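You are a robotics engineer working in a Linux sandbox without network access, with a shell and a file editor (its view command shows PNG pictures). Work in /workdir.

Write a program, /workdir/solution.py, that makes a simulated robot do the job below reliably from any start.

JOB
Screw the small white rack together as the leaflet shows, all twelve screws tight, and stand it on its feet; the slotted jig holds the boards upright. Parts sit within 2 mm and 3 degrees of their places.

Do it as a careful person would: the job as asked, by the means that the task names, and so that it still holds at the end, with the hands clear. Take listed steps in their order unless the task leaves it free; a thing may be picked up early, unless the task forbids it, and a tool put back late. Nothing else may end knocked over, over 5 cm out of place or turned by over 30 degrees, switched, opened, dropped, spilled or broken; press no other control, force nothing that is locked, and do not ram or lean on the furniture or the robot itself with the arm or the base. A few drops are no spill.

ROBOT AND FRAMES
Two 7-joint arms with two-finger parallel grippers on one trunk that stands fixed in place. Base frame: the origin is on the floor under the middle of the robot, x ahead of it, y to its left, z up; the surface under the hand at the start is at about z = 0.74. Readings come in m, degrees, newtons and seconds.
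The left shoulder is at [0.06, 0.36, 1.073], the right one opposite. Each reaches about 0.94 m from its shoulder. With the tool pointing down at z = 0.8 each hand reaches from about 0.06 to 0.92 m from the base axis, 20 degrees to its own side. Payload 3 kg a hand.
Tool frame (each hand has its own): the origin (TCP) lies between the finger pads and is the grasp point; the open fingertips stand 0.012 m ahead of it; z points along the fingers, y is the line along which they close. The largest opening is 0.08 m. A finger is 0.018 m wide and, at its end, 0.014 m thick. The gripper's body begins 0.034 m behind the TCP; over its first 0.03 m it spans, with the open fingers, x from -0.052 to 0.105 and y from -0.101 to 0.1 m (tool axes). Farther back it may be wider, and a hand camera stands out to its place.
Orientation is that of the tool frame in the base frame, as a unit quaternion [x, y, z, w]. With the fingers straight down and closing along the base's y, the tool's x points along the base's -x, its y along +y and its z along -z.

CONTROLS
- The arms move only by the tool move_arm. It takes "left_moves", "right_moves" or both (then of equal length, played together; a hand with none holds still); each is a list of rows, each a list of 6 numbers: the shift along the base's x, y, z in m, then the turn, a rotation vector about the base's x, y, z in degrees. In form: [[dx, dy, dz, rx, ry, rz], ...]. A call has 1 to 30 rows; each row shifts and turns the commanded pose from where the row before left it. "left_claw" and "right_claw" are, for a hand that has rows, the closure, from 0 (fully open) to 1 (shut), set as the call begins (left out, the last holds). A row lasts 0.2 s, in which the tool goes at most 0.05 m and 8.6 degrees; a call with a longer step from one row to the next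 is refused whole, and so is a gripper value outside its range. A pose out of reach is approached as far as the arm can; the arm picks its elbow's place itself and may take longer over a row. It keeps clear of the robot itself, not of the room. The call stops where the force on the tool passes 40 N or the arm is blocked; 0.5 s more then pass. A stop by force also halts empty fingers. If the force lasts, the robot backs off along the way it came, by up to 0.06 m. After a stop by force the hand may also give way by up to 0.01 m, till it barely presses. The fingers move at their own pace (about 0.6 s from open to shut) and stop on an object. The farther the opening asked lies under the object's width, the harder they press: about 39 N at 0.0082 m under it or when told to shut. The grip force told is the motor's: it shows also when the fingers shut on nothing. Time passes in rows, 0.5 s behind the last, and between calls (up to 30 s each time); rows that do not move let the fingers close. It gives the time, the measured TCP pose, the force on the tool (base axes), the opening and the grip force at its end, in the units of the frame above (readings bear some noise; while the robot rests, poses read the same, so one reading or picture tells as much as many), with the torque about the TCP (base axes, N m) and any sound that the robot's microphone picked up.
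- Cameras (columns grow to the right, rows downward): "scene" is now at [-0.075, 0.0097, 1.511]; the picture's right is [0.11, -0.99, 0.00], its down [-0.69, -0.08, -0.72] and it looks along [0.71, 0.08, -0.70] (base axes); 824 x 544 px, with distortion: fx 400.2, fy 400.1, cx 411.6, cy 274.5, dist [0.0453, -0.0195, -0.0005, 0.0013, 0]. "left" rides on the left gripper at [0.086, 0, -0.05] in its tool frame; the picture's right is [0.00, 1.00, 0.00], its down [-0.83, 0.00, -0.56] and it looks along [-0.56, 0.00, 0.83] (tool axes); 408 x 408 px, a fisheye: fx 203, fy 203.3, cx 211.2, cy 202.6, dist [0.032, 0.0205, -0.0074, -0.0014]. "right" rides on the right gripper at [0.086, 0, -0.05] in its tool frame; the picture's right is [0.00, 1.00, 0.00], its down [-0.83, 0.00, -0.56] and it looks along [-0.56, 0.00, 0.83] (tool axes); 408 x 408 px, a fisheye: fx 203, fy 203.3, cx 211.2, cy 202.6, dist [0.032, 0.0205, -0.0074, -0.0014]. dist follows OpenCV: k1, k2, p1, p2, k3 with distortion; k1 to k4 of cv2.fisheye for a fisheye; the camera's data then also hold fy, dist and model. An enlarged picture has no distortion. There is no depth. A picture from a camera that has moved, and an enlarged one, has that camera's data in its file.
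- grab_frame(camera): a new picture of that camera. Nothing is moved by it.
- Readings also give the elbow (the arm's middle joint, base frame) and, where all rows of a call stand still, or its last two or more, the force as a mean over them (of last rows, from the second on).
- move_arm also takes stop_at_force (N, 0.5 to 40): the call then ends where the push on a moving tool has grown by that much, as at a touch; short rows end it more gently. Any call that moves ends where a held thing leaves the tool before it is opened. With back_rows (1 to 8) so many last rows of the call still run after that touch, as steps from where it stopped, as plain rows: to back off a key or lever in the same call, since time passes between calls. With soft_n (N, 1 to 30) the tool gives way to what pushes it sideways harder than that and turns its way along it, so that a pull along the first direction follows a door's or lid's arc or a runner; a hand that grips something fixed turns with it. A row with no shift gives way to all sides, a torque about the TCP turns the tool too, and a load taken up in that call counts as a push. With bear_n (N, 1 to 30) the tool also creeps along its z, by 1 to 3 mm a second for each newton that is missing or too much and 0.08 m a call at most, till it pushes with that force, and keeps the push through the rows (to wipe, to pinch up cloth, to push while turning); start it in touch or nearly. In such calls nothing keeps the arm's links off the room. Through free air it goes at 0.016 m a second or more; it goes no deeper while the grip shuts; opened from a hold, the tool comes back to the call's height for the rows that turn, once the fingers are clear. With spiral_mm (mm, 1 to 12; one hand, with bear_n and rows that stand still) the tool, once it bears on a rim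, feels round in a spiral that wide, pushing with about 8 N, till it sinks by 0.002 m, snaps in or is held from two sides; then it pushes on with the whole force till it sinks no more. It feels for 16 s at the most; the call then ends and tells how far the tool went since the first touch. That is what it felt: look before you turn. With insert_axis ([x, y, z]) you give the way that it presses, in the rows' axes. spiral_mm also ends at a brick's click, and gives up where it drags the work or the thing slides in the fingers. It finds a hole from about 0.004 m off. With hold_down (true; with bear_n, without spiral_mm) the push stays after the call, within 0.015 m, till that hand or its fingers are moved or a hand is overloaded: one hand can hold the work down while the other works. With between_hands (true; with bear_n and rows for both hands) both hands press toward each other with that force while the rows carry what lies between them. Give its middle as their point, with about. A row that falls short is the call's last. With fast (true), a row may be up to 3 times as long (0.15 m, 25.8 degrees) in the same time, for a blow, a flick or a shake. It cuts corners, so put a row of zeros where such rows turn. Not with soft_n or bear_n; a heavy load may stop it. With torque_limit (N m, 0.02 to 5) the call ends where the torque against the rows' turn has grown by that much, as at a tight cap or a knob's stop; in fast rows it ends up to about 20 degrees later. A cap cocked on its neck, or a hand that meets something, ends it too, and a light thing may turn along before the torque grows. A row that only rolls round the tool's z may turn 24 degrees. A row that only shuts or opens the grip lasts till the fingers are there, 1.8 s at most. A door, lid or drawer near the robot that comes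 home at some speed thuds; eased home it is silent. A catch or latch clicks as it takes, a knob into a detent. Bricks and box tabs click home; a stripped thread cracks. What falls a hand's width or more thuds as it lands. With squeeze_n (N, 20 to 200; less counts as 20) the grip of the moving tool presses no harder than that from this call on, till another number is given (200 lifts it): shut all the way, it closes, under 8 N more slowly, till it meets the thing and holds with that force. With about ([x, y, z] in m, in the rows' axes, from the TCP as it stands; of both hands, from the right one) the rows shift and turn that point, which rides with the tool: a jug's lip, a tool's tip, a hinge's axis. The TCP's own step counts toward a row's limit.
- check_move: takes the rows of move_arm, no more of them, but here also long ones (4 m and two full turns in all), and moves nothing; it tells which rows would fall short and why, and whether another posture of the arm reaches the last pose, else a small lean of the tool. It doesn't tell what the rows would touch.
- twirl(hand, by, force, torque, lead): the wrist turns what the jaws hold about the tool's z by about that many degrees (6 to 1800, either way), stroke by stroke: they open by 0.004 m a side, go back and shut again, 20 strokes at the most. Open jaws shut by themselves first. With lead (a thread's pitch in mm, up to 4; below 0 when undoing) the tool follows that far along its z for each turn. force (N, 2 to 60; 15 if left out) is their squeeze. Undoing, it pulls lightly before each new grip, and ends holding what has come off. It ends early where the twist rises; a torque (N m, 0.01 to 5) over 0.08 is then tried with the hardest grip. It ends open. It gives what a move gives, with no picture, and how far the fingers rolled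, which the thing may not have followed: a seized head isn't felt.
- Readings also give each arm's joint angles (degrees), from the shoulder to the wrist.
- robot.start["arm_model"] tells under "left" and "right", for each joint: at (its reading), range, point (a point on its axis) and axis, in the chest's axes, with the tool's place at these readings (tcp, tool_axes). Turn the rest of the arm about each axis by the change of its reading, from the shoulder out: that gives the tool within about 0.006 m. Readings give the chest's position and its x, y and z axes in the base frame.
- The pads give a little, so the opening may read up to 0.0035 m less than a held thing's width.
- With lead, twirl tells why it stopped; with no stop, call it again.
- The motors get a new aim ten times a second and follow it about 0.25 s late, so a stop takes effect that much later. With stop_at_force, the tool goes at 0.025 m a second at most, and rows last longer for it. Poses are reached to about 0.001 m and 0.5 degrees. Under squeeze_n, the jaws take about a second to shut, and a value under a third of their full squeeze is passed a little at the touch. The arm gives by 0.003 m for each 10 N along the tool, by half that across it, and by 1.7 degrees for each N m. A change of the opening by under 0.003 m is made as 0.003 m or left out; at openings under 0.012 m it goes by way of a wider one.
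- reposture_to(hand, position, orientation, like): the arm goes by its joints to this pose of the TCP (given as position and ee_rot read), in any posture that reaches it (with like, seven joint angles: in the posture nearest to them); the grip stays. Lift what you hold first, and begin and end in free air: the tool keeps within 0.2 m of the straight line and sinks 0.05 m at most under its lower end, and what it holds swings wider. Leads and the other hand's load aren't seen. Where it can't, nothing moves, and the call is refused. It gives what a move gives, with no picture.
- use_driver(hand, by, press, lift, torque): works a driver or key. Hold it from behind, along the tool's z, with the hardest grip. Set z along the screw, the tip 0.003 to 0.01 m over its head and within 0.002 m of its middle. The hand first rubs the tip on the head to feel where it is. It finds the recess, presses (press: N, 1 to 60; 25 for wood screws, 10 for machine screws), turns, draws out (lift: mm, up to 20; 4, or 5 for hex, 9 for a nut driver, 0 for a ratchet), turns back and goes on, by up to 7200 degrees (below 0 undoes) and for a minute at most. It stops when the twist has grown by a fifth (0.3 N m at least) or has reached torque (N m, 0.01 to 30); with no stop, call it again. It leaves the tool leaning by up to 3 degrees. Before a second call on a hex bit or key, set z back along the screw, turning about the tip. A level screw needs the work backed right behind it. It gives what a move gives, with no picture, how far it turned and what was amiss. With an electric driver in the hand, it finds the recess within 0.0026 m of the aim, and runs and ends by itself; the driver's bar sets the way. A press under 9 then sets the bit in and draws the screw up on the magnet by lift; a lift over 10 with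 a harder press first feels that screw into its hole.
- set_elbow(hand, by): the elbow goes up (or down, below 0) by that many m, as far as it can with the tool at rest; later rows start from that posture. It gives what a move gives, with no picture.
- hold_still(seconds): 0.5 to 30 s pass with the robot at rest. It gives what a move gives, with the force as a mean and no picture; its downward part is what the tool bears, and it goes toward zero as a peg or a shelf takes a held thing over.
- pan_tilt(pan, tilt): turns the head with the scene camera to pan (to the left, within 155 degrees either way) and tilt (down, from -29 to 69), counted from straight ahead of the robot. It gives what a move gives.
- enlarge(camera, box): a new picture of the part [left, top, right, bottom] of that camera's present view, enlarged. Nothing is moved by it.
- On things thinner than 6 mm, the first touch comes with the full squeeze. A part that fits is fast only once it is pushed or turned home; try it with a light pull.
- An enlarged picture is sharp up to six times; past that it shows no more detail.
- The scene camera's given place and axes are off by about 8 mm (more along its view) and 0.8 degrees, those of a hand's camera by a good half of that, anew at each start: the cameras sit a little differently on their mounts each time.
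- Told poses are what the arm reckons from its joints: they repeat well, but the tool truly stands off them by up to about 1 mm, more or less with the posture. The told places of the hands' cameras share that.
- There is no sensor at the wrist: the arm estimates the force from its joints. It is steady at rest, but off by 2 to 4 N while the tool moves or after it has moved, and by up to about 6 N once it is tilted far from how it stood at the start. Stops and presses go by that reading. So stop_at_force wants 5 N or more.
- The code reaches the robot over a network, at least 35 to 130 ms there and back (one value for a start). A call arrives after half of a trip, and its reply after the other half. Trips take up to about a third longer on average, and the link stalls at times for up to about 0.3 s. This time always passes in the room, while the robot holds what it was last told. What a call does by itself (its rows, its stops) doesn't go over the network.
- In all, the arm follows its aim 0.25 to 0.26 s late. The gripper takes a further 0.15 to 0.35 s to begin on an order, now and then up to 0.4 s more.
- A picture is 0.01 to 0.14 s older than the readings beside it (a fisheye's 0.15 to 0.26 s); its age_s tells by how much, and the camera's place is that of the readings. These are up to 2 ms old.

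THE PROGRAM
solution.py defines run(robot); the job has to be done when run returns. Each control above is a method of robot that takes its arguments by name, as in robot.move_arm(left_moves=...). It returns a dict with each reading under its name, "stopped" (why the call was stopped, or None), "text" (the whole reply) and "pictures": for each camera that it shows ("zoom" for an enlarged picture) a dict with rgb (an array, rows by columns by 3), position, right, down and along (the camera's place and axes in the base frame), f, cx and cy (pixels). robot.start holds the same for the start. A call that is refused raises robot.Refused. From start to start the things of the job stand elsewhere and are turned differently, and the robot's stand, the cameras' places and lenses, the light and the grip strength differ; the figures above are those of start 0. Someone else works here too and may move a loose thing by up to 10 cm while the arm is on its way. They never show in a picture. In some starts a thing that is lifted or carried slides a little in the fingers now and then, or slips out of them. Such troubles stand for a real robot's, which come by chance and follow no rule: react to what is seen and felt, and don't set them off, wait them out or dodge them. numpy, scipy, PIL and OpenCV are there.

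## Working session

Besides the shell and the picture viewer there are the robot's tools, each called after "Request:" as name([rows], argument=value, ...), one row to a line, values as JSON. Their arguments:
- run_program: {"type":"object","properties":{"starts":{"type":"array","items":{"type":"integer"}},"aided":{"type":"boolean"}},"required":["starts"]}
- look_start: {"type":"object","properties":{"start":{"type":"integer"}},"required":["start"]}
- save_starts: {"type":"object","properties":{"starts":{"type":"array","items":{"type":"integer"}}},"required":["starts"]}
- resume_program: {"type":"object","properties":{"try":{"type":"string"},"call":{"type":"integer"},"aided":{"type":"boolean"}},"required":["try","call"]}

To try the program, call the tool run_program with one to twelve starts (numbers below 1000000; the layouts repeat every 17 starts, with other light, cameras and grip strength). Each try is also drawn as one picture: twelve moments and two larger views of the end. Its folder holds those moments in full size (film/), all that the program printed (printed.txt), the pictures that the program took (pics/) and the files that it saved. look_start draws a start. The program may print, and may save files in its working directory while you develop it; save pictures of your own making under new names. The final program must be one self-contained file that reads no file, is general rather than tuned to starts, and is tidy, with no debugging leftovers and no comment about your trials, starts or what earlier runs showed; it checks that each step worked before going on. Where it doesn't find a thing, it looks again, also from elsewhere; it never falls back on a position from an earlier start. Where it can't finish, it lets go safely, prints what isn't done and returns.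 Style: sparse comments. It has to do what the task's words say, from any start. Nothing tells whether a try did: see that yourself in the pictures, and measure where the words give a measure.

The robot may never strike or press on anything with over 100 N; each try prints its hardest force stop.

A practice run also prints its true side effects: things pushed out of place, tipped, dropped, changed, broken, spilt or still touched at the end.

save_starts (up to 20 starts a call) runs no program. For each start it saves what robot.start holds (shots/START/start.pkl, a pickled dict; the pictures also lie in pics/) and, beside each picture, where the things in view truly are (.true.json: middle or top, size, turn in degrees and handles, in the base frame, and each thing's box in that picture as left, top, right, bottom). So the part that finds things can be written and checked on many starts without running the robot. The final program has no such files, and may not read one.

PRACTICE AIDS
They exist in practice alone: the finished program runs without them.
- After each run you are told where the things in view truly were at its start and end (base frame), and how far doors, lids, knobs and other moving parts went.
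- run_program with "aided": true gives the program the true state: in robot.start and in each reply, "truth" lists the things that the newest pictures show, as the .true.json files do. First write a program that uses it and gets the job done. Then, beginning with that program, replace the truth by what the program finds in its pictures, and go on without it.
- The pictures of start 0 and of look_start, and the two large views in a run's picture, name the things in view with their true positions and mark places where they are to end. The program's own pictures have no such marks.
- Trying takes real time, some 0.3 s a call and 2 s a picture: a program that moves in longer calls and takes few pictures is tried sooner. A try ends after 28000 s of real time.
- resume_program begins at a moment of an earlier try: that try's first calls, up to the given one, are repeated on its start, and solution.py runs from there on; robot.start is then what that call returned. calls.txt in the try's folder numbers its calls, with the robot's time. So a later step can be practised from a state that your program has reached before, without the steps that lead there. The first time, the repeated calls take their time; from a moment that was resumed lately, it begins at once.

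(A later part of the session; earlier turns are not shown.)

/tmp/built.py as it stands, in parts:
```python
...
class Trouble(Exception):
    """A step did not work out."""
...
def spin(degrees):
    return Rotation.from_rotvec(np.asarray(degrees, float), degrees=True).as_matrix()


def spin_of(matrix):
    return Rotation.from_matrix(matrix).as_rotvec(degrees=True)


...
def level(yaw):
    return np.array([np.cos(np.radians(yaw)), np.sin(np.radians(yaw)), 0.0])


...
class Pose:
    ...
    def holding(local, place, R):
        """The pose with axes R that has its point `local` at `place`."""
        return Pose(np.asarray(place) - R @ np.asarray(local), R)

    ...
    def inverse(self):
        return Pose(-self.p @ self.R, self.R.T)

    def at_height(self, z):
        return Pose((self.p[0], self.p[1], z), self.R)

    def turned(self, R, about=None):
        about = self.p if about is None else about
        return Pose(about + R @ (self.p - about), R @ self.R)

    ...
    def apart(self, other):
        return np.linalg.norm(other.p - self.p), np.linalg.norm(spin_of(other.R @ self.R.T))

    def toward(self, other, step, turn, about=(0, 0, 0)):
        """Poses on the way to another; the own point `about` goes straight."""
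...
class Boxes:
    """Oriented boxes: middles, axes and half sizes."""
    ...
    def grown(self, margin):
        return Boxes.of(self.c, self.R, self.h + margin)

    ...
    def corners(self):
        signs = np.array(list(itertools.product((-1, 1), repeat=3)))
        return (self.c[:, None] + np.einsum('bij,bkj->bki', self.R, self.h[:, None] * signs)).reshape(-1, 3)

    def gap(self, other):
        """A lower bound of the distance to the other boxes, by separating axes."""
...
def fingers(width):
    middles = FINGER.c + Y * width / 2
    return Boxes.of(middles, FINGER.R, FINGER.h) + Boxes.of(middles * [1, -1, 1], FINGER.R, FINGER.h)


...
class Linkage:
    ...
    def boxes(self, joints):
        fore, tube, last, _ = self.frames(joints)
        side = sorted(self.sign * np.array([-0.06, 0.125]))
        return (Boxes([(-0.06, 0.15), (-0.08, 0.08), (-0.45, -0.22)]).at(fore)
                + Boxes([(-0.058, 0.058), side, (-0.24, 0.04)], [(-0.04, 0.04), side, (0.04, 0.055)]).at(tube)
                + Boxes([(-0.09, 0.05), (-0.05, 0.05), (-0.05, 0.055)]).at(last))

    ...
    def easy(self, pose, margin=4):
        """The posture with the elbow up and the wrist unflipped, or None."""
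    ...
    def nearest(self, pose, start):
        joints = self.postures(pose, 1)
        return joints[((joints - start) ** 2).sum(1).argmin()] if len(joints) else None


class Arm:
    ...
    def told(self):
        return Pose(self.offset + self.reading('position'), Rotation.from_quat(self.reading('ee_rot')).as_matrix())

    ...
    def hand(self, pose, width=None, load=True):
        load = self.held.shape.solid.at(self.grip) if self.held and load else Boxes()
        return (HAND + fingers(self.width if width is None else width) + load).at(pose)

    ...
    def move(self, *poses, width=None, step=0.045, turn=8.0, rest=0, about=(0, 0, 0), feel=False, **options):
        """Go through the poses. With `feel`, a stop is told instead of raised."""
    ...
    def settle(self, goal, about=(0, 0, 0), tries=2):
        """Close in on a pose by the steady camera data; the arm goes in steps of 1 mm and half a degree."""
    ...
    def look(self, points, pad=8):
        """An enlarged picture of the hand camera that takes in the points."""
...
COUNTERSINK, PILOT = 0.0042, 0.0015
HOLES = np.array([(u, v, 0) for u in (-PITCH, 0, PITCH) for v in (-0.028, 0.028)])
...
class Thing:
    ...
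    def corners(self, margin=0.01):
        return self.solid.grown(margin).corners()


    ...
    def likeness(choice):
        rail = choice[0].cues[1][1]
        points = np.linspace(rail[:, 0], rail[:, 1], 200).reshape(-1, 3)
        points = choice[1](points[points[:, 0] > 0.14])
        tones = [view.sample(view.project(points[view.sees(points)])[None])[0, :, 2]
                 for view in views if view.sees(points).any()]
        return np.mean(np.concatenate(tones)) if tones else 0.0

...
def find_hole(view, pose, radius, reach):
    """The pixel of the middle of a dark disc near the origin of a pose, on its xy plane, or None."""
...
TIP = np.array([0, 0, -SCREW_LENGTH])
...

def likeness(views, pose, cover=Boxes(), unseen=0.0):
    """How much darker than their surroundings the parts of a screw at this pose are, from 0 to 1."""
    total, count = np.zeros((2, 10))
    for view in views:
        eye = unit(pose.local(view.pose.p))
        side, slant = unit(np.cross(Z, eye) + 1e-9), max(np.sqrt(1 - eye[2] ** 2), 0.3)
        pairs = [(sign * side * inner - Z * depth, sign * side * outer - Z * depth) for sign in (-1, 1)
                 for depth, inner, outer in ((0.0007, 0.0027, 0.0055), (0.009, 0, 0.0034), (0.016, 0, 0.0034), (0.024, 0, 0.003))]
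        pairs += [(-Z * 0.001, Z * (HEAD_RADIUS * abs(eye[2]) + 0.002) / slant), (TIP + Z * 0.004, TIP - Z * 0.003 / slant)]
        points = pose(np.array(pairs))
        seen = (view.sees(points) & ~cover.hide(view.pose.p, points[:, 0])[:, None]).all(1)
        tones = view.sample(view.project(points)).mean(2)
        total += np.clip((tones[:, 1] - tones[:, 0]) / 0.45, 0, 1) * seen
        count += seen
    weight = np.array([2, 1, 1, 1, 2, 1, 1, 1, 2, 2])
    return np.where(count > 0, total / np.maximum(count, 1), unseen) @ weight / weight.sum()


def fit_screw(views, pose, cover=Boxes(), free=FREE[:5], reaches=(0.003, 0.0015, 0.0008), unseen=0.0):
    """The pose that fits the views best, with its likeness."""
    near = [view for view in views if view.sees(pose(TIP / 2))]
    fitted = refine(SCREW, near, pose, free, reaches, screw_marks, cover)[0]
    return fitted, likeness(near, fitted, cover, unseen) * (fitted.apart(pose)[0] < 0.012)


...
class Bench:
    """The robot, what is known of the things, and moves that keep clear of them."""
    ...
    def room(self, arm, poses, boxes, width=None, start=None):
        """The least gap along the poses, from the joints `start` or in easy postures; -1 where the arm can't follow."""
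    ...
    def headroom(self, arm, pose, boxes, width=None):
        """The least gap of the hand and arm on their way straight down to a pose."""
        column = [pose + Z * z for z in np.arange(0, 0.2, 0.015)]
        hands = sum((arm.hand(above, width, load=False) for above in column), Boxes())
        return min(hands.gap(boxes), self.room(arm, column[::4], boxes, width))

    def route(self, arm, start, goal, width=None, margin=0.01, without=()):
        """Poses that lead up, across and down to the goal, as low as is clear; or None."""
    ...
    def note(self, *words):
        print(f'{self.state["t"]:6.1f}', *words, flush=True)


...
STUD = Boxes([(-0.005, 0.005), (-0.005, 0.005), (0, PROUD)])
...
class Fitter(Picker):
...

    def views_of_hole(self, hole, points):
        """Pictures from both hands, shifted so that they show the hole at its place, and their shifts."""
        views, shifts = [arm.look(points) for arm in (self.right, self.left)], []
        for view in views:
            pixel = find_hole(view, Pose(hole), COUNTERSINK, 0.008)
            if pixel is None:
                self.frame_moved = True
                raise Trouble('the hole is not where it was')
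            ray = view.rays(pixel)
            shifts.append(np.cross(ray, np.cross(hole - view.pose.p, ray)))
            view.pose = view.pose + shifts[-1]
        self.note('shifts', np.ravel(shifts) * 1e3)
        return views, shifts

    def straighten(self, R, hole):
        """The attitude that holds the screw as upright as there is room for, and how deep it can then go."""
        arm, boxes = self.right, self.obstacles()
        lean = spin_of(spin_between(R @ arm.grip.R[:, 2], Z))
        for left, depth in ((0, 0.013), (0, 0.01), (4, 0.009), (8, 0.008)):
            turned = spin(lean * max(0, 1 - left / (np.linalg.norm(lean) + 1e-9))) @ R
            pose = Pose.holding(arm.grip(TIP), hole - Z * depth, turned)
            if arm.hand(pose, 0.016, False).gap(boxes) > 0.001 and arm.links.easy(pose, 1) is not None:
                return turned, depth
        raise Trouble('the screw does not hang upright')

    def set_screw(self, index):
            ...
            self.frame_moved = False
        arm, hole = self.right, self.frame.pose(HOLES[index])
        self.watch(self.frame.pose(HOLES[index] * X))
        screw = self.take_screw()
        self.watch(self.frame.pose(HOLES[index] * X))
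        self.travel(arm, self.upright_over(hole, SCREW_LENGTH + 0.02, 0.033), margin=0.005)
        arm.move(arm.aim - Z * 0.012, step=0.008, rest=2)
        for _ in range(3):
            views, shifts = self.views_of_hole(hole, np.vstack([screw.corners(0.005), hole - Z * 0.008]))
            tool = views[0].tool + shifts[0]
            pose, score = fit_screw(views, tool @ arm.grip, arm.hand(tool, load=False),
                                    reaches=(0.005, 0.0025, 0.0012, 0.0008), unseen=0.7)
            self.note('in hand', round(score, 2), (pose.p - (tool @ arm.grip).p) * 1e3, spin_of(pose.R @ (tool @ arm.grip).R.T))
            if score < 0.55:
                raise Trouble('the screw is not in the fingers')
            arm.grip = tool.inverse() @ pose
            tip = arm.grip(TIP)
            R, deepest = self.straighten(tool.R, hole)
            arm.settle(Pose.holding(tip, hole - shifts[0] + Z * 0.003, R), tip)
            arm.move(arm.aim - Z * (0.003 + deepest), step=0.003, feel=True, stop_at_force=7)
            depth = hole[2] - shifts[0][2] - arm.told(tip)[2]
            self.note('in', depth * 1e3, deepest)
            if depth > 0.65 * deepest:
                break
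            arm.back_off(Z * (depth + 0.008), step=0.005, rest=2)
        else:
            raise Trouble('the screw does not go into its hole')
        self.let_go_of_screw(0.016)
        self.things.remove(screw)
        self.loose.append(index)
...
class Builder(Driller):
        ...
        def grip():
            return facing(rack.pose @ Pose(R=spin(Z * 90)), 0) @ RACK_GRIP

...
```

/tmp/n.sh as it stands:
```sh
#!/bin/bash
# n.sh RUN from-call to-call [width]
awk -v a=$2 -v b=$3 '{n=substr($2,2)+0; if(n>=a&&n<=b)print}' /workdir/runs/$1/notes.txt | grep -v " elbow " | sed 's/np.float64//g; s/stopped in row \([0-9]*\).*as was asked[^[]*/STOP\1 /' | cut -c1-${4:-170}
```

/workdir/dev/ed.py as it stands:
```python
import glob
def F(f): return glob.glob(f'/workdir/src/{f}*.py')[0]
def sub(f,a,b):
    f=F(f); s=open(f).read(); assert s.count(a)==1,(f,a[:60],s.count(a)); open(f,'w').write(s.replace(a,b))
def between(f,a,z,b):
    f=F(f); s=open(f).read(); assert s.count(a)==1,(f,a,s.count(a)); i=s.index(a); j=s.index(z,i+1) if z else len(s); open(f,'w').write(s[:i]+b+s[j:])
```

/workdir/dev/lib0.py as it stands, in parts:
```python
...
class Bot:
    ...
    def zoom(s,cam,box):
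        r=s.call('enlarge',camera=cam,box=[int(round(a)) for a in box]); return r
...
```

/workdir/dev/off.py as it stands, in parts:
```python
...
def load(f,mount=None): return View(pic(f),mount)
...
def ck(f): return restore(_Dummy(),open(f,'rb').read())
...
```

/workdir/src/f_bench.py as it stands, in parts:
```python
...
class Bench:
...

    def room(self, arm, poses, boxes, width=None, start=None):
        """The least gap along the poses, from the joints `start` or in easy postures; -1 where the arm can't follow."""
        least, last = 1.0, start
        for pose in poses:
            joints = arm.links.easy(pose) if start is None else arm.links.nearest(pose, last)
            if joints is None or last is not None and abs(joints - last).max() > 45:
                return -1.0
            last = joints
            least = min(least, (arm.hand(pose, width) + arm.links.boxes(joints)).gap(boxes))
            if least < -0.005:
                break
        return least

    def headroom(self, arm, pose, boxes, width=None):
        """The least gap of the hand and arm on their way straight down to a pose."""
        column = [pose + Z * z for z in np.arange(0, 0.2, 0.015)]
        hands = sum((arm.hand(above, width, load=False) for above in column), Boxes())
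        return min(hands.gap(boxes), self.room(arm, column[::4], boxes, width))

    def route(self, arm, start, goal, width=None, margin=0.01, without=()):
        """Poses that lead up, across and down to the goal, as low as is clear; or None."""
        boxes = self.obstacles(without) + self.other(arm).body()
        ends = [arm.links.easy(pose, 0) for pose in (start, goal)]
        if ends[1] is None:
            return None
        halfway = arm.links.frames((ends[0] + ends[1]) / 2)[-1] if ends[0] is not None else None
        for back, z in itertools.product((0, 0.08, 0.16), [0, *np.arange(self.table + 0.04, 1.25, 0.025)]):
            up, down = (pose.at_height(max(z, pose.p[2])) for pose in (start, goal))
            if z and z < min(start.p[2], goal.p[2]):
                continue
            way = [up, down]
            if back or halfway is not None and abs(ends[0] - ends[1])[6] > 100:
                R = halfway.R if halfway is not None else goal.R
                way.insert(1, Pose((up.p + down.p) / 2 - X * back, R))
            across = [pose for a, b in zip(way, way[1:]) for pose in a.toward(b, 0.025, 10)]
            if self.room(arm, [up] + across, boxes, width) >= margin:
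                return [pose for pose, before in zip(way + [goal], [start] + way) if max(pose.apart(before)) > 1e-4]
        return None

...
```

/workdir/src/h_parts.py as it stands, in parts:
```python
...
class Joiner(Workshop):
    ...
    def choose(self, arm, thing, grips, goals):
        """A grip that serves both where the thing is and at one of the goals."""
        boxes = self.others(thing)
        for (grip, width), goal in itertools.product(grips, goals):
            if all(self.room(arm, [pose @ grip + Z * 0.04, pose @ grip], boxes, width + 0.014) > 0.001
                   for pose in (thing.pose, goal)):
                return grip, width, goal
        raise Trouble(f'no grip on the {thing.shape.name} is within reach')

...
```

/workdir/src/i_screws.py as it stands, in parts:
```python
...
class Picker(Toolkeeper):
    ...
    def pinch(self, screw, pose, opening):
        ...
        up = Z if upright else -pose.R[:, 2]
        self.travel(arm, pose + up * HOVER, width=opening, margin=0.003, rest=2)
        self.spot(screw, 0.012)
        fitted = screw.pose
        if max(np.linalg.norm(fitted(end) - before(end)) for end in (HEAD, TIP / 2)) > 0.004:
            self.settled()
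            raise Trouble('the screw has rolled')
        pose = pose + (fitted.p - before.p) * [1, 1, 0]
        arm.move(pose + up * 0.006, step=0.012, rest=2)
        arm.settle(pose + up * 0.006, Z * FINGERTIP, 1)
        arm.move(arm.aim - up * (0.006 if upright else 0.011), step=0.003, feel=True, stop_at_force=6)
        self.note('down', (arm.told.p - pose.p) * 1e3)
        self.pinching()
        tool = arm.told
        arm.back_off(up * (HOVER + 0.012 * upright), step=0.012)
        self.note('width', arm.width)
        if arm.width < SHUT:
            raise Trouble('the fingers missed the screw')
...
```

```bash
cd /workdir; grep -E "#(8[4-9][0-9]) " runs/050_start52/notes.txt | grep elbow | cut -c1-250; grep -h " elbow " runs/050*/notes.txt | python -c "
import sys,re,numpy as np
n=0;bad=0
for l in sys.stdin:
    a=[np.array(x.split(),float) for x in re.findall(r'\[(.*?)\]',l)]; n+=1
    if abs(a[1]-a[2])[[2,4]].min()>10:
        bad+=1
        if bad%8==0: print(l.split()[1],a[0].round(),a[1].round(),a[2].round())
print(n,bad)"; grep -i -E "hardest|force stop" runs/050_start65/printed.txt; grep -n "stopped\|STOP" runs/050_start65/notes.txt | grep -v "as was asked" | cut -c1-250 | head; /tmp/n.sh 050_start55 195 212 200
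```

```text
1240.9 #866 elbow [ 30.8  47.6 -22.3  98.1  10.5  38.8  92.5] [ 24.2  45.9 -15.2  98.2   1.6  38.3  97.9] [ 12.1983  44.8114  -2.0376  97.67   -13.3656  39.3169 107.    ] [ 0.1 -0.3  0. ]
1259.9 #887 elbow [ 28.6  43.4 -20.1  99.1   6.1  41.2  94.6] [ 19.4  41.8 -10.   99.1  -4.6  41.1 101.2] [ 11.3931  41.4189  -1.0414  98.7193 -13.881   41.7758 107.    ] [-0.4665  0.2868  0.1535]
#176 [ 39.  61. -25.  71.  21.  55. 103.] [ 36.  60. -20.  71.  15.  54. 106.] [ 24.  58.  -3.  71.  -3.  53. 114.]
#272 [  8.  49.  13.  90. -21.  35.  33.] [  8.  49.  13.  90. -21.  35.  33.] [20. 48. -1. 91. -4. 33. 23.]
#587 [ 39.  37. -24. 111.  24.  37.   3.] [ 32.  35. -16. 112.  16.  35.   8.] [ 16.  34.  -0. 112.   1.  34.  18.]
#942 [ 48.  28. -22.  95.   8.  45.  11.] [ 48.  28. -22.  95.   8.  45.  11.] [30. 26. -1. 96. -5. 44. 18.]
#1163 [ 35.  48. -27.  86.  25.  77.   0.] [ 31.  47. -21.  86.  21.  76.   3.] [13. 44.  2. 87.  5. 73. 12.]
#1303 [  -0.   36.   16.  111.  -17.   35. -145.] [   0.   36.   16.  111.  -17.   35. -145.] [  17.   34.   -0.  112.    0.   34. -156.]
#1403 [  -5.   37.   22.  111.  -22.   36. -142.] [   6.   35.   11.  112.  -10.   35. -150.] [  16.   34.    0.  112.   -0.   34. -156.]
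#33 [ 16.  44.  16.  96. -16.  42.  39.] [ 16.  44.  16.  96. -16.  42.  39.] [31. 43. -0. 96.  0. 41. 30.]
#131 [ -33.   41.   40.  114.  -42.   40. -146.] [ -10.   33.   17.  116.  -17.   32. -162.] [   8.   31.   -1.  117.    1.   31. -173.]
#369 [  5. -30. -28. 147. -15.  61. -12.] [ -4. -28. -19. 147. -10.  60. -16.] [-24. -26.   0. 147.   0.  59. -24.]
#605 [ 50.  20. -18. 113.   6.  25.  13.] [ 50.  20. -18. 113.   6.  25.  13.] [ 33.  19.  -1. 113.  -6.  25.  21.]
#965 [ 23.  33. -16. 116.  16.  33.  -5.] [ 23.  33. -16. 116.  16.  33.  -5.] [  6.  31.   0. 117.  -0.  32.   6.]
#1058 [  7.  24. -20. 100.  14.  43. -14.] [  7.  24. -20. 100.  14.  43. -14.] [-10.  23.  -0. 100.   2.  42.  -7.]
#1296 [ 55.  21. -22. 114.   6.  23.  14.] [ 55.  21. -22. 114.   6.  23.  14.] [ 35.  20.  -1. 113. -10.  23.  25.]
#1435 [ 18.  32. -12. 116.  12.  32.  -2.] [ 18.  32. -12. 116.  12.  32.  -2.] [  6.  32.   1. 117.  -1.  32.   7.]
#1504 [ -10.   35.   17.  111.  -15.   41. -164.] [ -10.   35.   17.  111.  -15.   41. -164.] [   6.   33.    1.  112.   -0.   40. -174.]
#40 [ 14.  40.  25.  88. -13.  48. -28.] [ 23.  38.  13.  88.  -3.  47. -34.] [ 34.  37.  -0.  88.   8.  47. -40.]
#241 [  -3.   58.   19.   78.  -29.   37. -152.] [   3.   56.   11.   78.  -19.   36. -158.] [  12.   55.   -1.   79.   -3.   34. -166.]
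#527 [ 18.  22. -20. 105.  12.  39.  -8.] [ 18.  22. -20. 105.  12.  39.  -8.] [  0.  22.  -0. 105.   0.  38.   0.]
#707 [ 27.  42. -14.  99.  14.  41.  -5.] [ 27.  42. -14.  99.  14.  41.  -5.] [14. 41.  0. 99. -0. 40.  4.]
#1046 [ 19.  53. -11.  84.  10.  32.  12.] [ 19.  53. -11.  84.  10.  32.  12.] [10. 53. -1. 84. -5. 32. 20.]
#1183 [ 24.  42. -13.  77.  -1.  28.  16.] [ 24.  42. -13.  77.  -1.  27.  16.] [ 16.  42.  -2.  76. -14.  28.  24.]
#1730 [ 37.  38.  17.  65. -24.  59.  35.] [ 37.  38.  17.  65. -24.  59.  35.] [ 49.  37.  -1.  65. -11.  58.  30.]
#1863 [  3.  52.  16.  54. -16.  61.  11.] [  3.  52.  16.  54. -16.  61.  11.] [12. 51. -1. 54. -1. 60.  6.]
#1993 [ 15.  34.  15.  83. -15.  50.  22.] [ 15.  34.  15.  83. -15.  50.  22.] [28. 33. -1. 84. -4. 49. 16.]
#58 [ 51.  28. -24. 117. -34.   0.  52.] [ 51.  28. -24. 117. -34.   0.  52.] [ 32.  26.  -5. 114. -61.   6.  72.]
#444 [   3.   46.   38.   74.  -22.   77. -138.] [  16.   41.   19.   75.   -8.   74. -145.] [  28.   40.    1.   75.    4.   74. -151.]
#576 [  7.  27. -16.  95.  12.  44. -11.] [  7.  27. -16.  95.  12.  44. -11.] [-6. 26. -1. 96.  2. 44. -5.]
#927 [ 46.  31. -23.  81.  10.  56.   9.] [ 46.  31. -23.  81.  10.  56.   9.] [29. 29. -1. 82. -4. 55. 16.]
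#1073 [ 44.  29. -14.  98.  -5.  33.  21.] [ 44.  29. -14.  98.  -5.  33.  21.] [ 33.  28.  -1.  98. -16.  34.  27.]
#1211 [ 18.  36. -11.  93.   2.  17.   8.] [ 18.  36. -11.  93.   2.  17.   8.] [  8.  35.  -1.  93. -13.  18.  19.]
#39 [ 21.  32.  17.  90. -16.  50.  27.] [ 21.  32.  17.  90. -16.  50.  27.] [34. 31.  1. 90. -5. 49. 21.]
#176 [ -16.   60.   33.   79.  -40.   47. -151.] [  -6.   56.   18.   80.  -24.   43. -159.] [   9.   53.   -0.   81.   -2.   40. -170.]
#480 [  -1.   40.   35.   82.  -17.   73. -139.] [   3.   39.   30.   82.  -13.   73. -142.] [  24.   35.    2.   82.    4.   72. -151.]
#635 [ 59.  34. -20.  94.  13.  28.   9.] [ 59.  34. -20.  94.  13.  28.   9.] [43. 32. -1. 94. -6. 28. 21.]
#1010 [ 54.  27. -19. 100.   5.  34.  13.] [ 54.  27. -19. 100.   5.  34.  13.] [ 38.  26.  -1. 100.  -8.  34.  21.]
#13 [ 17.  40.  16.  86. -18.  46.  25.] [ 17.  40.  16.  86. -18.  46.  25.] [29. 39.  1. 87. -4. 44. 18.]
#137 [ -21.   52.   33.   89.  -35.   49. -155.] [ -11.   48.   20.   90.  -21.   46. -162.] [   6.   46.   -1.   91.    1.   43. -174.]
#564 [ 39.  34. -13.  91.   4.  33.  15.] [ 39.  34. -13.  91.   4.  33.  15.] [29. 33. -1. 91. -7. 33. 21.]
#1002 [ 41.  19. -17. 114.   3.  24.  14.] [ 41.  19. -17. 114.   3.  24.  14.] [ 25.  18.  -1. 114.  -8.  24.  22.]
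#1104 [  -7.   46.   15.   91.  -16.   45. -165.] [  -7.   46.   15.   91.  -16.   45. -165.] [   6.   45.   -0.   92.   -0.   43. -174.]
#1301 [ -7.  49.  14.  86.  -8.  48. -94.] [ -7.  49.  14.  86.  -8.  48. -94.] [   4.   48.    1.   86.    6.   48. -102.]
#1478 [ 46.  36. -13.  69.  -4.  42.  20.] [ 46.  36. -13.  70.  -4.  42.  20.] [ 37.  35.  -0.  69. -14.  42.  24.]
#85 [ 20.  23.  16. 109. -19.  36.  31.] [ 20.  23.  16. 109. -19.  36.  31.] [ 35.  23.  -0. 109.  -8.  35.  24.]
#555 [ 38.  45. -28.  97.  13.  45.  95.] [ 34.  44. -24.  97.   9.  45.  98.] [ 14.  41.  -1.  97. -13.  45. 111.]
#681 [ 46.  20. -15. 114.   8.  23.  11.] [ 46.  20. -15. 114.   8.  23.  11.] [ 32.  19.  -1. 115.  -2.  22.  18.]
#760 [ 62.  23. -22. 113.  -0.  20.  18.] [ 62.  23. -22. 113.  -0.  20.  18.] [ 42.  21.  -1. 112. -19.  22.  31.]
#907 [ 22.  37. -17. 107.  13.  71.  -4.] [ 22.  37. -17. 107.  13.  71.  -4.] [  5.  35.   1. 107.   3.  70.   4.]
#100 [  -3.   59.   39.   83.  -34.   60. -133.] [  10.   52.   21.   84.  -14.   56. -143.] [  27.   50.   -0.   85.    6.   54. -154.]
#463 [ 51.  20. -24. 112.  13.  35.   7.] [ 51.  20. -24. 112.  13.  35.   7.] [ 27.  18.   1. 113.  -1.  34.  16.]
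#595 [ 37.  18. -30. 104.  13.  26.  -4.] [ 37.  18. -30. 104.  13.  26.  -4.] [  8.  16.   0. 104.  -6.  25.   9.]
#948 [ 32.  47. -28.  92.  24.  80.  -5.] [ 28.  46. -22.  92.  20.  79.  -2.] [ 9. 43.  1. 93.  5. 77.  7.]
#1141 [ 30.  42. -21. 101.  22.  41.  -1.] [ 23.  41. -13. 101.  14.  40.   4.] [ 11.  40.  -0. 102.   0.  39.  12.]
#101 [ 22.  43. -14.  94.  -1.  45.  96.] [ 22.  43. -13.  94.  -1.  45.  96.] [ 12.  42.  -2.  94. -12.  45. 102.]
#19 [  3.  26.  22. 109.  -4.  39. -39.] [  3.  26.  22. 109.  -4.  39. -39.] [ 22.  25.   2. 108.   9.  40. -47.]
#154 [  -9.   59.   26.   76.  -32.   45. -161.] [  -5.   58.   21.   77.  -26.   44. -164.] [  11.   55.   -1.   78.    0.   41. -177.]
#38 [ 24.  30.  16.  94. -15.  48.  28.] [ 24.  30.  16.  94. -15.  48.  28.] [38. 29. -1. 95. -4. 47. 22.]
#151 [  -8.   31.   13.  121.  -18.   24. -162.] [  -8.   31.   13.  121.  -18.   24. -162.] [   6.   30.    0.  121.   -2.   23. -173.]
#266 [  6. -30. -28. 147. -16.  61. -11.] [ -4. -28. -19. 147. -11.  60. -15.] [-24. -26.   0. 147.   0.  59. -24.]
#546 [ 38.  30. -24. 124.  24.  31.   2.] [ 28.  28. -14. 124.  13.  29.  10.] [ 12.  27.   0. 125.  -0.  28.  19.]
#788 [ 31.  29. -20. 106.  -0.  12.  16.] [ 31.  29. -20. 106.  -0.  12.  16.] [ 14.  28.  -4. 105. -24.  13.  33.]
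#946 [ 16.  31. -14. 127.  33.  23.  95.] [ 16.  31. -14. 127.  33.  23.  95.] [ -2.  29.   1. 128.  14.  20. 108.]
#1081 [ -12.   40.   25.  104.  -17.   53. -158.] [  -4.   38.   17.  104.  -10.   52. -162.] [  11.   37.    0.  104.    3.   51. -171.]
#21 [ -8.  23.  34. 117. -11.  36. -33.] [  3.  21.  24. 117.  -3.  36. -38.] [ 24.  19.   2. 117.  10.  36. -47.]
#119 [  9.  23.  21. 114.  -3.  37. -36.] [  9.  23.  21. 114.  -3.  37. -36.] [ 29.  22.  -0. 113.  10.  37. -45.]
648 523
 271.9 #196 width 0.0066
 281.7 #204 spot 0.97 [1.6771 0.9164 0.    ] -1
 281.7 #204 laid
 281.7 #204 cost False 4.6 [0.008 0.046 0.012]
 281.7 #204 pinch [[0.0, -7.0, 9.0], [-18.0, 16.0, 13.0]] 0
 293.0 #208 spot 0.64 [ 1.6462 -2.019   0.    ] 0
 294.7 #209 the right arm fell short by 15 mm, 1 degrees; trying again
```

```bash
cd /workdir; python - <<'E'
exec(open('/workdir/dev/ed.py').read())
between('f_','    def room(','    def headroom(','''    def room(self, arm, poses, boxes, width=None, start=None, spare=0.0, sway=0.0):
        """The least gap along the poses, from the joints `start` or in easy postures; -1 where the arm can't follow.

        Each pose's gap counts less its `spare`, and that of the arm's links less `sway`."""
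        least, last = 1.0, start
        for pose, less in zip(poses, np.broadcast_to(spare, len(poses))):
            joints = arm.links.easy(pose) if start is None else arm.links.nearest(pose, last)
            if joints is None or last is not None and abs(joints - last).max() > 45:
                return -1.0
            last = joints
            least = min(least, (arm.hand(pose, width) + arm.links.boxes(joints).grown(sway)).gap(boxes) - less)
            if least < -0.005:
                break
        return least

''')
between('f_','    def headroom(','    def route(','')
between('f_','        for back, z in itertools.product((0, 0.08, 0.16)','        return None\n\n    def swing','''        for roomy, back, z in itertools.product((0.022, margin), (0, 0.08, 0.16),
                                                [0, *np.arange(self.table + 0.04, 1.25, 0.025)]):
            up, down = (pose.at_height(max(z, pose.p[2])) for pose in (start, goal))
            if z and z < min(start.p[2], goal.p[2]):
                continue
            way = [up, down]
            if back or halfway is not None and abs(ends[0] - ends[1])[6] > 100:
                R = halfway.R if halfway is not None else goal.R
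                way.insert(1, Pose((up.p + down.p) / 2 - X * back, R))
            across = [up] + [pose for a, b in zip(way, way[1:]) for pose in a.toward(b, 0.02, 8)]
            # The arm cuts corners and sways, so the way keeps farther off things than its ends have to.
            far = np.array([min(np.dot(pose.apart(end), [1, 0.001]) for end in (start, goal)) for pose in across])
            if self.room(arm, across, boxes, width, spare=np.clip(margin + 0.3 * far, margin, max(roomy, margin))) >= 0:
                return [pose for pose, before in zip(way + [goal], [start] + way) if max(pose.apart(before)) > 1e-4]
''')
sub('h_p','''        for (grip, width), goal in itertools.product(grips, goals):
            if all(self.room(arm, [pose @ grip + Z * 0.04, pose @ grip], boxes, width + 0.014) > 0.001
''','''        for sway, (grip, width), goal in itertools.product((0.035, 0.015, 0), grips, goals):
            if all(self.room(arm, [pose @ grip + Z * 0.04, pose @ grip], boxes, width + 0.014, sway=sway) > 0.001
''')
sub('i_s','''        arm.move(pose + up * 0.006, step=0.012, rest=2)
''','''        arm.move(pose + up * 0.006, step=0.005, rest=2, stop_at_force=12)
''')
E
grep -n "headroom" src/*.py; cat dev/layouts.py; cat /tmp/s1.py; cat dev/fake.py | head -80; cat /tmp/s0.log /tmp/s1.log | wc -l
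```

```text
exec(open('/workdir/dev/off.py').read())
RUNS={int(r.split('start')[1])%17:r for r in glob.glob('/workdir/runs/04[34]_start*')}
def job(l): return ck(RUNS[l]+'/ck_scan.pkl')
def sketch(j,label,marks={}):
    S=1100; im=np.full((330,380,3),255,np.uint8); P=lambda p:(int(190-p[1]*S),int(140-p[0]*S))
    for c,h in zip(HOLDER.solid.c,HOLDER.solid.h): cv2.rectangle(im,P(c-h),P(c+h),(160,160,160),1)
    for s in j.screws:
        a,b=j.holder.pose.local(s.pose([HEAD,TIP])); col=marks.get(s,((0,0,0),''))
        cv2.line(im,P(a),P(b),col[0],3); cv2.circle(im,P(a),4,col[0],-1)
        cv2.putText(im,col[1],(P(a)[0]+5,P(a)[1]-4),0,0.38,(255,0,0),1)
    cv2.putText(im,label,(150,20),0,0.6,(0,0,255),2); return im
exec(open('/workdir/dev/fake.py').read())
note=Bench.note; Bench.note=lambda s,*a: None if a[0] in('edges','holes','elbow') else note(s,*a)
print('jig'); j=fake('runs/049_start58/ck_4.pkl'); j.fetch_jig(); print(j.jig.pose.p,j.state['t'])
print('boards'); j=fake('runs/049_start54/ck_6.pkl'); j.robot.next_width=[0.012]*3; j.stand_boards(); print(j.state['t'])
print('held board'); j=fake('runs/049_start54/ck_6.pkl'); j.robot.next_width=[0.012]*3
lead=Joiner.lead_in; cnt=[0]
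def failing(self,slot,aside):
    cnt[0]+=1
    if cnt[0]>4: return lead(self,slot,aside)
    self.robot.stop=lambda side,p:p.p[2]<self.entering(slot,0,0).p[2]; r=lead(self,slot,aside); self.robot.stop=None; return r
Joiner.lead_in=failing; j.persist(j.insert_board,j.boards[0],-1); Joiner.lead_in=lead
print('fingers'); j=fake('runs/049_start54/ck_4.pkl'); j.robot.next_width=[0.006]*3; j.empty_fingers()
print('gauge'); j=fake('runs/049_start54/ck_8.pkl'); j.robot.next_width=[0.040]; j.loose=list(range(6)); j.park(j.left); j.take_driver()
find_bit=lambda view,pose: pose([0.003,0,0])
j.robot.stop=lambda side,p:p(j.right.grip.p)[2]<j.frame.pose.p[2]+0.001
j.gauge_bit(j.frame.pose(HOLES[0]*X)); j.robot.stop=None; j.return_driver()
print('rack'); j=fake('runs/049_start54/ck_9.pkl'); j.robot.next_width=[0.012]*3
refine0=refine; refine=lambda shape,views,pose,*a,**k:(pose,1.0,100)
j.take_rack([j.frames[0]]); j.left.held=None; j.flip_rack(); print([t.shape.name for t in j.things])
j=fake('runs/049_start54/ck_12.pkl'); j.robot.next_width=[0.012]*3; p=j.frames[0].pose
j.take_rack(j.frames); print(p.apart(j.frames[0].pose)); j.left.held=None; j.stand_rack(); j.check_rack(); print([t.shape.name for t in j.things])
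exec(open('/workdir/dev/off.py').read())
Bench.note=lambda s,*a:print('   ',*[str(x)[:70] for x in a])
class Fake:
    """kinematic stand-in, for smoke tests only"""
    class Refused(Exception): pass
    def __init__(s,j):
        s.j=j; s.st=dict(j.state); s.pose={a.side:a.told for a in(j.left,j.right)}; s.next_width=[]; s.stop=None; s.n=0; s.log=[]
        for a in(j.left,j.right): a.offset=np.zeros(3); s.put(a.side,s.pose[a.side])
        j.state=dict(s.st)
    def put(s,side,p,q=None):
        a=getattr(s.j,side); s.pose[side]=p
        s.st[side+'_position']=p.p.tolist(); s.st[side+'_ee_rot']=Rotation.from_matrix(p.R).as_quat().tolist()
        if q is None:
            old=np.array(s.st[side+'_joint angles']); q=a.links.easy(p,0) if abs(old[4])<85 else None
            if q is None: q=a.links.nearest(p,old)
        if q is None: print('UNREACHABLE',side,p.p)
        else: s.st[side+'_joint angles']=list(q)
    def reply(s,stopped=None): return dict(s.st,stopped=stopped)
    def move_arm(s,**k):
        side='left' if 'left_moves' in k else 'right'; p=s.pose[side]; stopped=None
        for r in k[side+'_moves']:
            assert np.linalg.norm(r[:3])<=0.05 and np.linalg.norm(r[3:])<=8.6,r
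            n=Pose(p.p+r[:3],spin(r[3:])@p.R)
            if 'stop_at_force' in k and s.stop and s.stop(side,n): stopped='touch'; break
            p=n
        s.put(side,p); s.st['t']+=0.2*len(k[side+'_moves'])+0.5
        if side+'_claw' in k:
            w=(1-k[side+'_claw'])*0.08
            s.st[side+'_grip_width']=max(w,s.next_width.pop(0)) if w==0 and s.next_width else w
        return s.reply(stopped)
    def set_elbow(s,**k): return s.reply()
    def reposture_to(s,hand,position,orientation,like):
        print('    reposture',np.round(like)); s.put(hand,Pose(position,Rotation.from_quat(orientation).as_matrix()),like); return s.reply()
    def enlarge(s,camera,box):
        c=s.pose[camera]@CAMERA if camera!='scene' else Pose((0,0,1.5),attitude(0,45,90))
        return dict(pictures=dict(zoom=dict(rgb=np.full((408,408,3),128,np.uint8),f=600,cx=204,cy=204,position=c.p,right=c.R[:,0],down=c.R[:,1],along=c.R[:,2])))
def fake(f):
    j=ck(f); j.robot=Fake(j); j.left.aim,j.right.aim=j.left.told,j.right.told
    for a in(j.left,j.right): a.__dict__.setdefault('taken',Pose())
    return j
_measure=Workshop.measure
def measure(self,thing,pose,views,free,reach,holes=4):
    _measure(self,thing,pose,views,free,reach,holes); return 100,pose
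Workshop.measure=measure
4
```

```bash
cat /tmp/s0.log /tmp/s1.log; cd /workdir; grep -h "in hand" runs/050*/notes.txt | awk '{print int($5*20)/20}' | sort | uniq -c | tr '\n' ' '
```

```text
51 117 82 75 7.5 6.8
51 262 39 32 7.5 3.7
51 1021 83 74 12.0 8.0
52 114 63 63 7.7 6.3
52 213 56 56 7.6 6.2
52 350 68 68 7.2 6.8
      1 0       1 0.45       2 0.5       2 0.55       5 0.6      12 0.65      61 0.7       5 0.75      12 0.8       8 0.85       3 0.9       2 0.95       2 1 
```

```bash
cd /workdir; grep -h "in hand" runs/050_start57/notes.txt runs/050_start60/notes.txt | cut -c1-120 | head -30
```

```text
 726.3 #527 in hand 0.81 [ 0.496   0.9487 -0.7122] [ 7.3938  0.4903 -0.2396]
 753.8 #549 in hand 0.81 [0.3868 1.0498 0.2623] [19.1532  5.6938  0.18  ]
 787.6 #575 in hand 0.71 [ 1.3008  0.9236 -1.0446] [1.1464 4.7536 0.0213]
 823.8 #601 in hand 0.71 [-0.2381  0.6862 -0.669 ] [-3.9286 -2.1297  0.0272]
 859.1 #627 in hand 0.71 [ 0.8413  1.3295 -0.4317] [-3.5116 -1.0601  0.0411]
 898.6 #652 in hand 0.71 [-0.5295  0.5659 -0.7641] [-2.2581 -3.4234 -0.0101]
1278.5 #947 in hand 0.71 [-3.1045 -0.302  -0.0631] [-4.6106 -1.948   0.0698]
1311.4 #973 in hand 0.71 [-0.3027  0.4555 -0.8189] [-0.8007 -4.9893 -0.0676]
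1355.0 #1001 in hand 0.59 [ 0.3827  0.1043 -0.9158] [ 1.4616 -4.4051 -0.0145]
1396.1 #1027 in hand 0.71 [-0.8963 -0.1087 -1.1384] [-0.5284 -6.1932  0.0801]
1459.7 #1071 in hand 0.71 [ 0.4127  0.9398 -0.1409] [-5.304   3.933   0.0436]
1520.3 #1111 in hand 0.71 [-0.2874  0.4947 -0.3388] [-1.9101  3.3535  0.0351]
 652.8 #454 in hand 0.88 [-4.4002 -0.1194 -0.5107] [-2.3986 -5.5666  0.0652]
 686.5 #480 in hand 0.71 [-1.1158  0.5295 -0.7385] [-9.1824 -3.9031  0.1818]
 722.8 #507 in hand 0.78 [-1.5057  0.7845 -1.2221] [-4.3807 -0.2791 -0.1161]
 758.9 #533 in hand 0.96 [-0.8122  1.1635 -0.4496] [-22.3756  -4.6002   0.184 ]
 793.9 #558 in hand 0.68 [-0.5196  0.3015 -1.1482] [-0.7923 -2.9679 -0.0513]
 828.6 #582 in hand 0.96 [-0.4551  1.368  -0.7739] [-21.4623  -7.9849  -0.1761]
1326.5 #955 in hand 0.71 [-0.0558  0.7037 -1.1425] [-9.5079 -4.4507 -0.0121]
1361.7 #981 in hand 0.69 [-1.3686  0.2359 -0.9424] [-21.1557  -8.3851  -0.3537]
1441.4 #1040 in hand 0.62 [ 2.4723 -2.9022 -1.5014] [-0.3495  3.6438 -0.067 ]
1475.0 #1064 in hand 0.71 [ 1.4037  0.7865 -2.0814] [ 4.0265 -5.7799  0.0894]
1539.0 #1106 in hand 0.66 [ 6.6553  4.6726 -1.8529] [-2.1098 -3.4957  0.1578]
1603.2 #1149 in hand 0.67 [-1.3839  0.6208 -0.6301] [ 0.7982 -3.7043  0.1591]
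1607.8 #1156 in hand 0.65 [-0.3545 -0.0826  0.2598] [-1.6017 -3.9122 -0.1918]
1613.7 #1164 in hand 0.75 [ 8.1935  3.1087 -1.409 ] [-1.1557 10.2199 -0.1087]
```

```bash
cd /workdir; python - <<'E'
exec(open('/workdir/dev/ed.py').read())
sub('e_s','''def likeness(views, pose, cover=Boxes(), unseen=0.0):
    """How much darker than their surroundings the parts of a screw at this pose are, from 0 to 1."""''','''def likeness(views, pose, cover=Boxes(), unseen=0.0, head=2):
    """How much darker than their surroundings the parts of a screw at this pose are, from 0 to 1; `head` is a weight."""''')
sub('e_s','weight = np.array([2, 1, 1, 1, 2, 1, 1, 1, 2, 2])','weight = np.array([head, 1, 1, 1, head, 1, 1, 1, head, 2])')
sub('e_s','''reaches=(0.003, 0.0015, 0.0008), unseen=0.0):''','''reaches=(0.003, 0.0015, 0.0008), **rating):''')
sub('e_s','likeness(near, fitted, cover, unseen)','likeness(near, fitted, cover, **rating)')
between('i_s','    def views_of_hole(','    def straighten(','''    def sight_hole(self, hole, points):
        """Pictures from both hands and the hole's place in them; the left one is shifted to agree with the right one."""
        views = [arm.look(points) for arm in (self.right, self.left)]
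        pixels = [find_hole(view, Pose(hole), COUNTERSINK, 0.008) for view in views]
        if all(pixel is not None for pixel in pixels):
            rays, apart = [view.rays(pixel) for view, pixel in zip(views, pixels)], views[1].pose.p - views[0].pose.p
            near, far = np.linalg.lstsq(np.c_[rays[0], -rays[1]], apart, rcond=None)[0]
            seen, miss = views[0].pose.p + rays[0] * near, rays[0] * near - rays[1] * far - apart
            self.note('hole', (seen - hole) * 1e3, miss * 1e3)
            views[1].pose += miss
            self.frame_moved |= np.linalg.norm(seen - hole) > 0.003
            if np.linalg.norm(miss) < 0.003:
                return views, seen
        self.frame_moved = True
        raise Trouble('the hole is not where it was')

    def check_screw(self, views):
        """Measure how the screw hangs in the fingers."""
        arm, tool, best = self.right, views[0].tool, (None, 0)
        for lean, yaw in [(0, 0), *itertools.product((16, 32), range(0, 360, 45))]:
            if best[1] < 0.9:
                fit = fit_screw(views, (tool @ arm.grip).turned(spin(level(yaw) * lean)), arm.hand(tool, load=False),
                                reaches=(0.005, 0.0025, 0.0012, 0.0008), unseen=0.7, head=0)
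                best = max(best, fit, key=lambda fit: fit[1])
        if best[1] < 0.7:
            raise Trouble('the screw is not in the fingers')
        self.note('in hand', round(best[1], 2), (best[0].p - (tool @ arm.grip).p) * 1e3, spin_of(best[0].R @ (tool @ arm.grip).R.T))
        arm.grip = tool.inverse() @ best[0]

    def occupied(self, hole):
        """Whether the left camera sees a screw standing in the hole."""
        view = self.left.look(hole + STUD.grown(0.01).corners())
        return stud_shows(view, hole)

''')
between('i_s','''            views, shifts = self.views_of_hole(''','''            self.note('in', depth''','''            views, hole = self.sight_hole(hole, np.vstack([screw.corners(0.005), hole - Z * 0.008]))
            self.check_screw(views)
            tip = arm.grip(TIP)
            R, deepest = self.straighten(views[0].tool.R, hole)
            arm.settle(Pose.holding(tip, hole + Z * 0.003, R), tip)
            arm.move(arm.aim - Z * (0.003 + deepest), step=0.003, feel=True, stop_at_force=7)
            depth = hole[2] - arm.told(tip)[2]
''')
E
cat > /tmp/h1.py <<'E'
exec(open('/workdir/dev/off.py').read())
import re
cases=[]
for run in sorted(glob.glob('/workdir/runs/050_*')):
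    N=open(run+'/notes.txt').read().split('\n')
    ns={int(x.split()[1][1:]):float(x.split()[4]) for x in N if ' in hand ' in x}
    L=pickle.load(open(f'{run}/log.pkl','rb')); fs=sorted(glob.glob(f'{run}/pics/*zoom.png'),key=lambda f:int(os.path.basename(f).split('_')[0]))[-len(L):]
    for k,l in enumerate(L):
        if l['n'] in ns and l['cam']=='left': cases.append((run[-2:],l['n'],ns[l['n']],L[k-1],l,fs[k-1],fs[k]))
pickle.dump(cases,open('/tmp/hcases.pkl','wb')); print(len(cases))
E
python /tmp/h1.py; cat > /tmp/h2.py <<'E'
exec(open('/workdir/dev/off.py').read())
cases=pickle.load(open('/tmp/hcases.pkl','rb')); notes=[]
Bench.note=lambda s,*a:notes.append(a)
j=ck('/workdir/runs/050_start57/ck_8.pkl'); j.things=[]; R=[]
for run,n,old,lr,ll,fr,fl in cases:
    vr,vl=load(fr,Pose(**lr['mount'])),load(fl,Pose(**ll['mount'])); j.right.look=lambda *a:vr; j.left.look=lambda *a:vl
    j.state['right_grip_width']=lr['width']['right']
    scr=min([Pose(p,Rm) for nm,p,Rm in lr['things'] if nm=='screw'],key=lambda q:q.apart(vr.tool)[0])
    fr_=max([Pose(p,Rm) for nm,p,Rm in lr['things'] if 'frame' in nm],key=lambda q:q.p[2])
    hole=min(fr_(HOLES),key=lambda h:np.linalg.norm(h-scr(TIP)))
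    j.right.grip=vr.tool.inverse()@scr; notes.clear()
    T=[t for t in lr['truth']+ll['truth'] if t['name']=='black screw' and 'size' in t]
    t=min(T,key=lambda t:np.linalg.norm(np.array(t['centre'])-scr(TIP/2)))
    try:
        views,seen=j.sight_hole(hole,None); j.check_screw(views); p=vr.tool@j.right.grip
        e=(p(TIP/2)-t['centre'])*1e3; lean=np.degrees(np.arccos(p.R[2,2])); R.append((notes[1][1],*e,lean-t['tilt'],np.linalg.norm(notes[0][1]),np.linalg.norm(notes[0][2])))
        if notes[1][1]<0.9 or abs(e).max()>2.5 or abs(lean-t['tilt'])>3 or R[-1][5]>2.5: print(run,n,old,notes[1][1],'err',e.round(1),'lean',round(lean),t['tilt'],'hole',notes[0][1].round(1),R[-1][6].round(1))
    except Trouble as e: print(run,n,old,e,notes[:1],(scr(TIP/2)-t['centre']).round(3),t['tilt'])
print(np.percentile(np.abs(R),[5,50,90,100],axis=0).round(2))
E
python /tmp/h2.py
```

```text
116
51 965 0.93 0.88 err [-1.3  0.3  0. ] lean 5 3 hole [0.3 0.5 1. ] 0.1
51 973 0.93 1.0 err [1.6 1.4 1.7] lean 38 10 hole [0.8 0.4 1. ] 0.2
51 1112 0.55 1.0 err [-1.3  0.5  0.4] lean 0 1 hole [-11.4  -5.9   1.1] 0.3
51 1154 0.0 1.0 err [-1.9  0.4 -0.5] lean 2 1 hole [-11.3  -6.3   1.3] 0.8
51 1223 0.51 0.97 err [-1.9  0.2  0.2] lean 2 1 hole [-11.6  -5.7   1.1] 0.1
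52 917 0.71 1.0 err [-0.4 -0.3 -1.3] lean 3 0 hole [-0.8  1.4 -0.4] 0.9Traceback (most recent call last):
  File "/tmp/h2.py", line 13, in <module>
    t=min(T,key=lambda t:np.linalg.norm(np.array(t['centre'])-scr(TIP/2)))
ValueError: min() iterable argument is empty
```

```bash
cd /workdir; sed -i "s/    t=min(T,key=lambda t:np.linalg.norm(np.array(t\['centre'\])-scr(TIP\/2)))/    t=min(T+[dict(centre=[0,0,0],tilt=0)],key=lambda t:np.linalg.norm(np.array(t['centre'])-scr(TIP\/2)))/; s/lean=np.degrees(np.arccos(p.R\[2,2\])); R.append/lean=np.degrees(np.arccos(p.R[2,2])); far=abs(e).max()>20; e*=not far; t['tilt']=lean if far else t['tilt']; R.append/" /tmp/h2.py; python /tmp/h2.py; cat /tmp/s0.log /tmp/s1.log | wc -l
```

```text
51 965 0.93 0.88 err [-1.3  0.3  0. ] lean 5 3 hole [0.3 0.5 1. ] 0.1
51 973 0.93 1.0 err [1.6 1.4 1.7] lean 38 10 hole [0.8 0.4 1. ] 0.2
51 1112 0.55 1.0 err [-1.3  0.5  0.4] lean 0 1 hole [-11.4  -5.9   1.1] 0.3
51 1154 0.0 1.0 err [-1.9  0.4 -0.5] lean 2 1 hole [-11.3  -6.3   1.3] 0.8
51 1223 0.51 0.97 err [-1.9  0.2  0.2] lean 2 1 hole [-11.6  -5.7   1.1] 0.1
52 917 0.71 1.0 err [-0.4 -0.3 -1.3] lean 3 0 hole [-0.8  1.4 -0.4] 0.9
52 1157 0.86 1.0 err [-1.2 -0.7 -0.3] lean 2 3 hole [-5.   1.8 -0.1] 0.8
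52 1165 0.71 0.99 err [0. 0. 0.] lean 17 17.020197281144362 hole [-5.6  1.7 -0.3] 0.9
52 1173 0.71 1.0 err [0. 0. 0.] lean 6 6.267794601070959 hole [-6.   1.6 -0.2] 1.0
52 1219 0.71 1.0 err [-1.1 -0.3 -0.5] lean 10 9 hole [-6.   2.1  0.1] 0.8
52 1227 0.79 1.0 err [-0.1 -0.1 -0.3] lean 21 22 hole [-5.9  1.7 -0.4] 1.0
52 1235 0.86 1.0 err [0. 0. 0.] lean 11 10.946149587742568 hole [-6.1  1.6 -0.1] 0.9
52 1286 0.71 1.0 err [-0.8 -0.2 -2.1] lean 7 6 hole [-5.9  1.5 -0.3] 1.1
52 1294 0.45 0.88 err [0. 0. 0.] lean 22 22.308677211712222 hole [-5.9  1.4 -0.4] 1.0
55 971 0.71 1.0 err [-1.1 -0.3 -0.5] lean 6 2 hole [-0.5  2.5  0.2] 0.8
57 549 0.81 0.91 err [ 1.5  0.5 -0.4] lean 20 23 hole [ 1.4 -1.1 -0.3] 0.3
57 652 0.71 1.0 err [ 1.9  1.  -0.4] lean 4 1 hole [ 1.4 -0.7 -0.2] 0.2
57 973 0.71 1.0 err [ 1.5  0.6 -0. ] lean 6 2 hole [ 0.9 -0.7 -0.2] 0.1
57 1001 0.59 1.0 err [ 0.6  0.8 -0.3] lean 5 2 hole [ 0.8 -0.3 -0.2] 0.1
59 702 0.71 1.0 err [ 0.1  1.1 -1. ] lean 2 1 hole [-1.8  1.9 -0.8] 1.7
59 825 0.52 0.81 err [ 0.6  1.3 -1.1] lean 2 1 hole [-0.2  2.7 -0.4] 1.5
59 868 0.65 0.76 err [ 0.6  1.2 -0.8] lean 6 5 hole [-0.3  2.6 -0.8] 1.6
59 914 0.65 0.95 err [ 0.2  0.9 -1.4] lean 0 1 hole [-0.4  2.5 -0.9] 1.7
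60 981 0.69 1.0 err [-0.3 -0.6 -0.5] lean 23 23 hole [ 1.8 -3.5  0.6] 0.9
60 1040 0.62 0.91 err [-0.8  1.8 -0.1] lean 29 29 hole [-3.  -6.5  0.5] 0.7
60 1064 0.71 1.0 err [0. 0. 0.] lean 4 3.991058667778635 hole [-3.1 -3.9  0.9] 1.4
60 1106 0.66 1.0 err [0. 0. 0.] lean 4 4.028536823282015 hole [-7.6 -6.9  0.7] 0.8
60 1149 0.67 1.0 err [-0.4  0.7 -0.4] lean 2 2 hole [-7.3 -4.8  0.7] 0.9
60 1156 0.65 1.0 err [-0.7  0.6 -0.3] lean 4 3 hole [-7.2 -4.8  0.7] 0.9
60 1164 0.75 1.0 err [0. 0. 0.] lean 6 6.357302407021165 hole [-7.2 -4.9  0.6] 0.9
[[ 0.91  0.    0.    0.    0.    0.61  0.1 ]
 [ 1.    0.67  0.36  0.54  1.07  1.61  0.86]
 [ 1.    1.6   1.03  1.3   2.52  6.15  1.4 ]
 [ 1.    2.12  1.75  2.07 27.71 12.98  2.19]]
14
```

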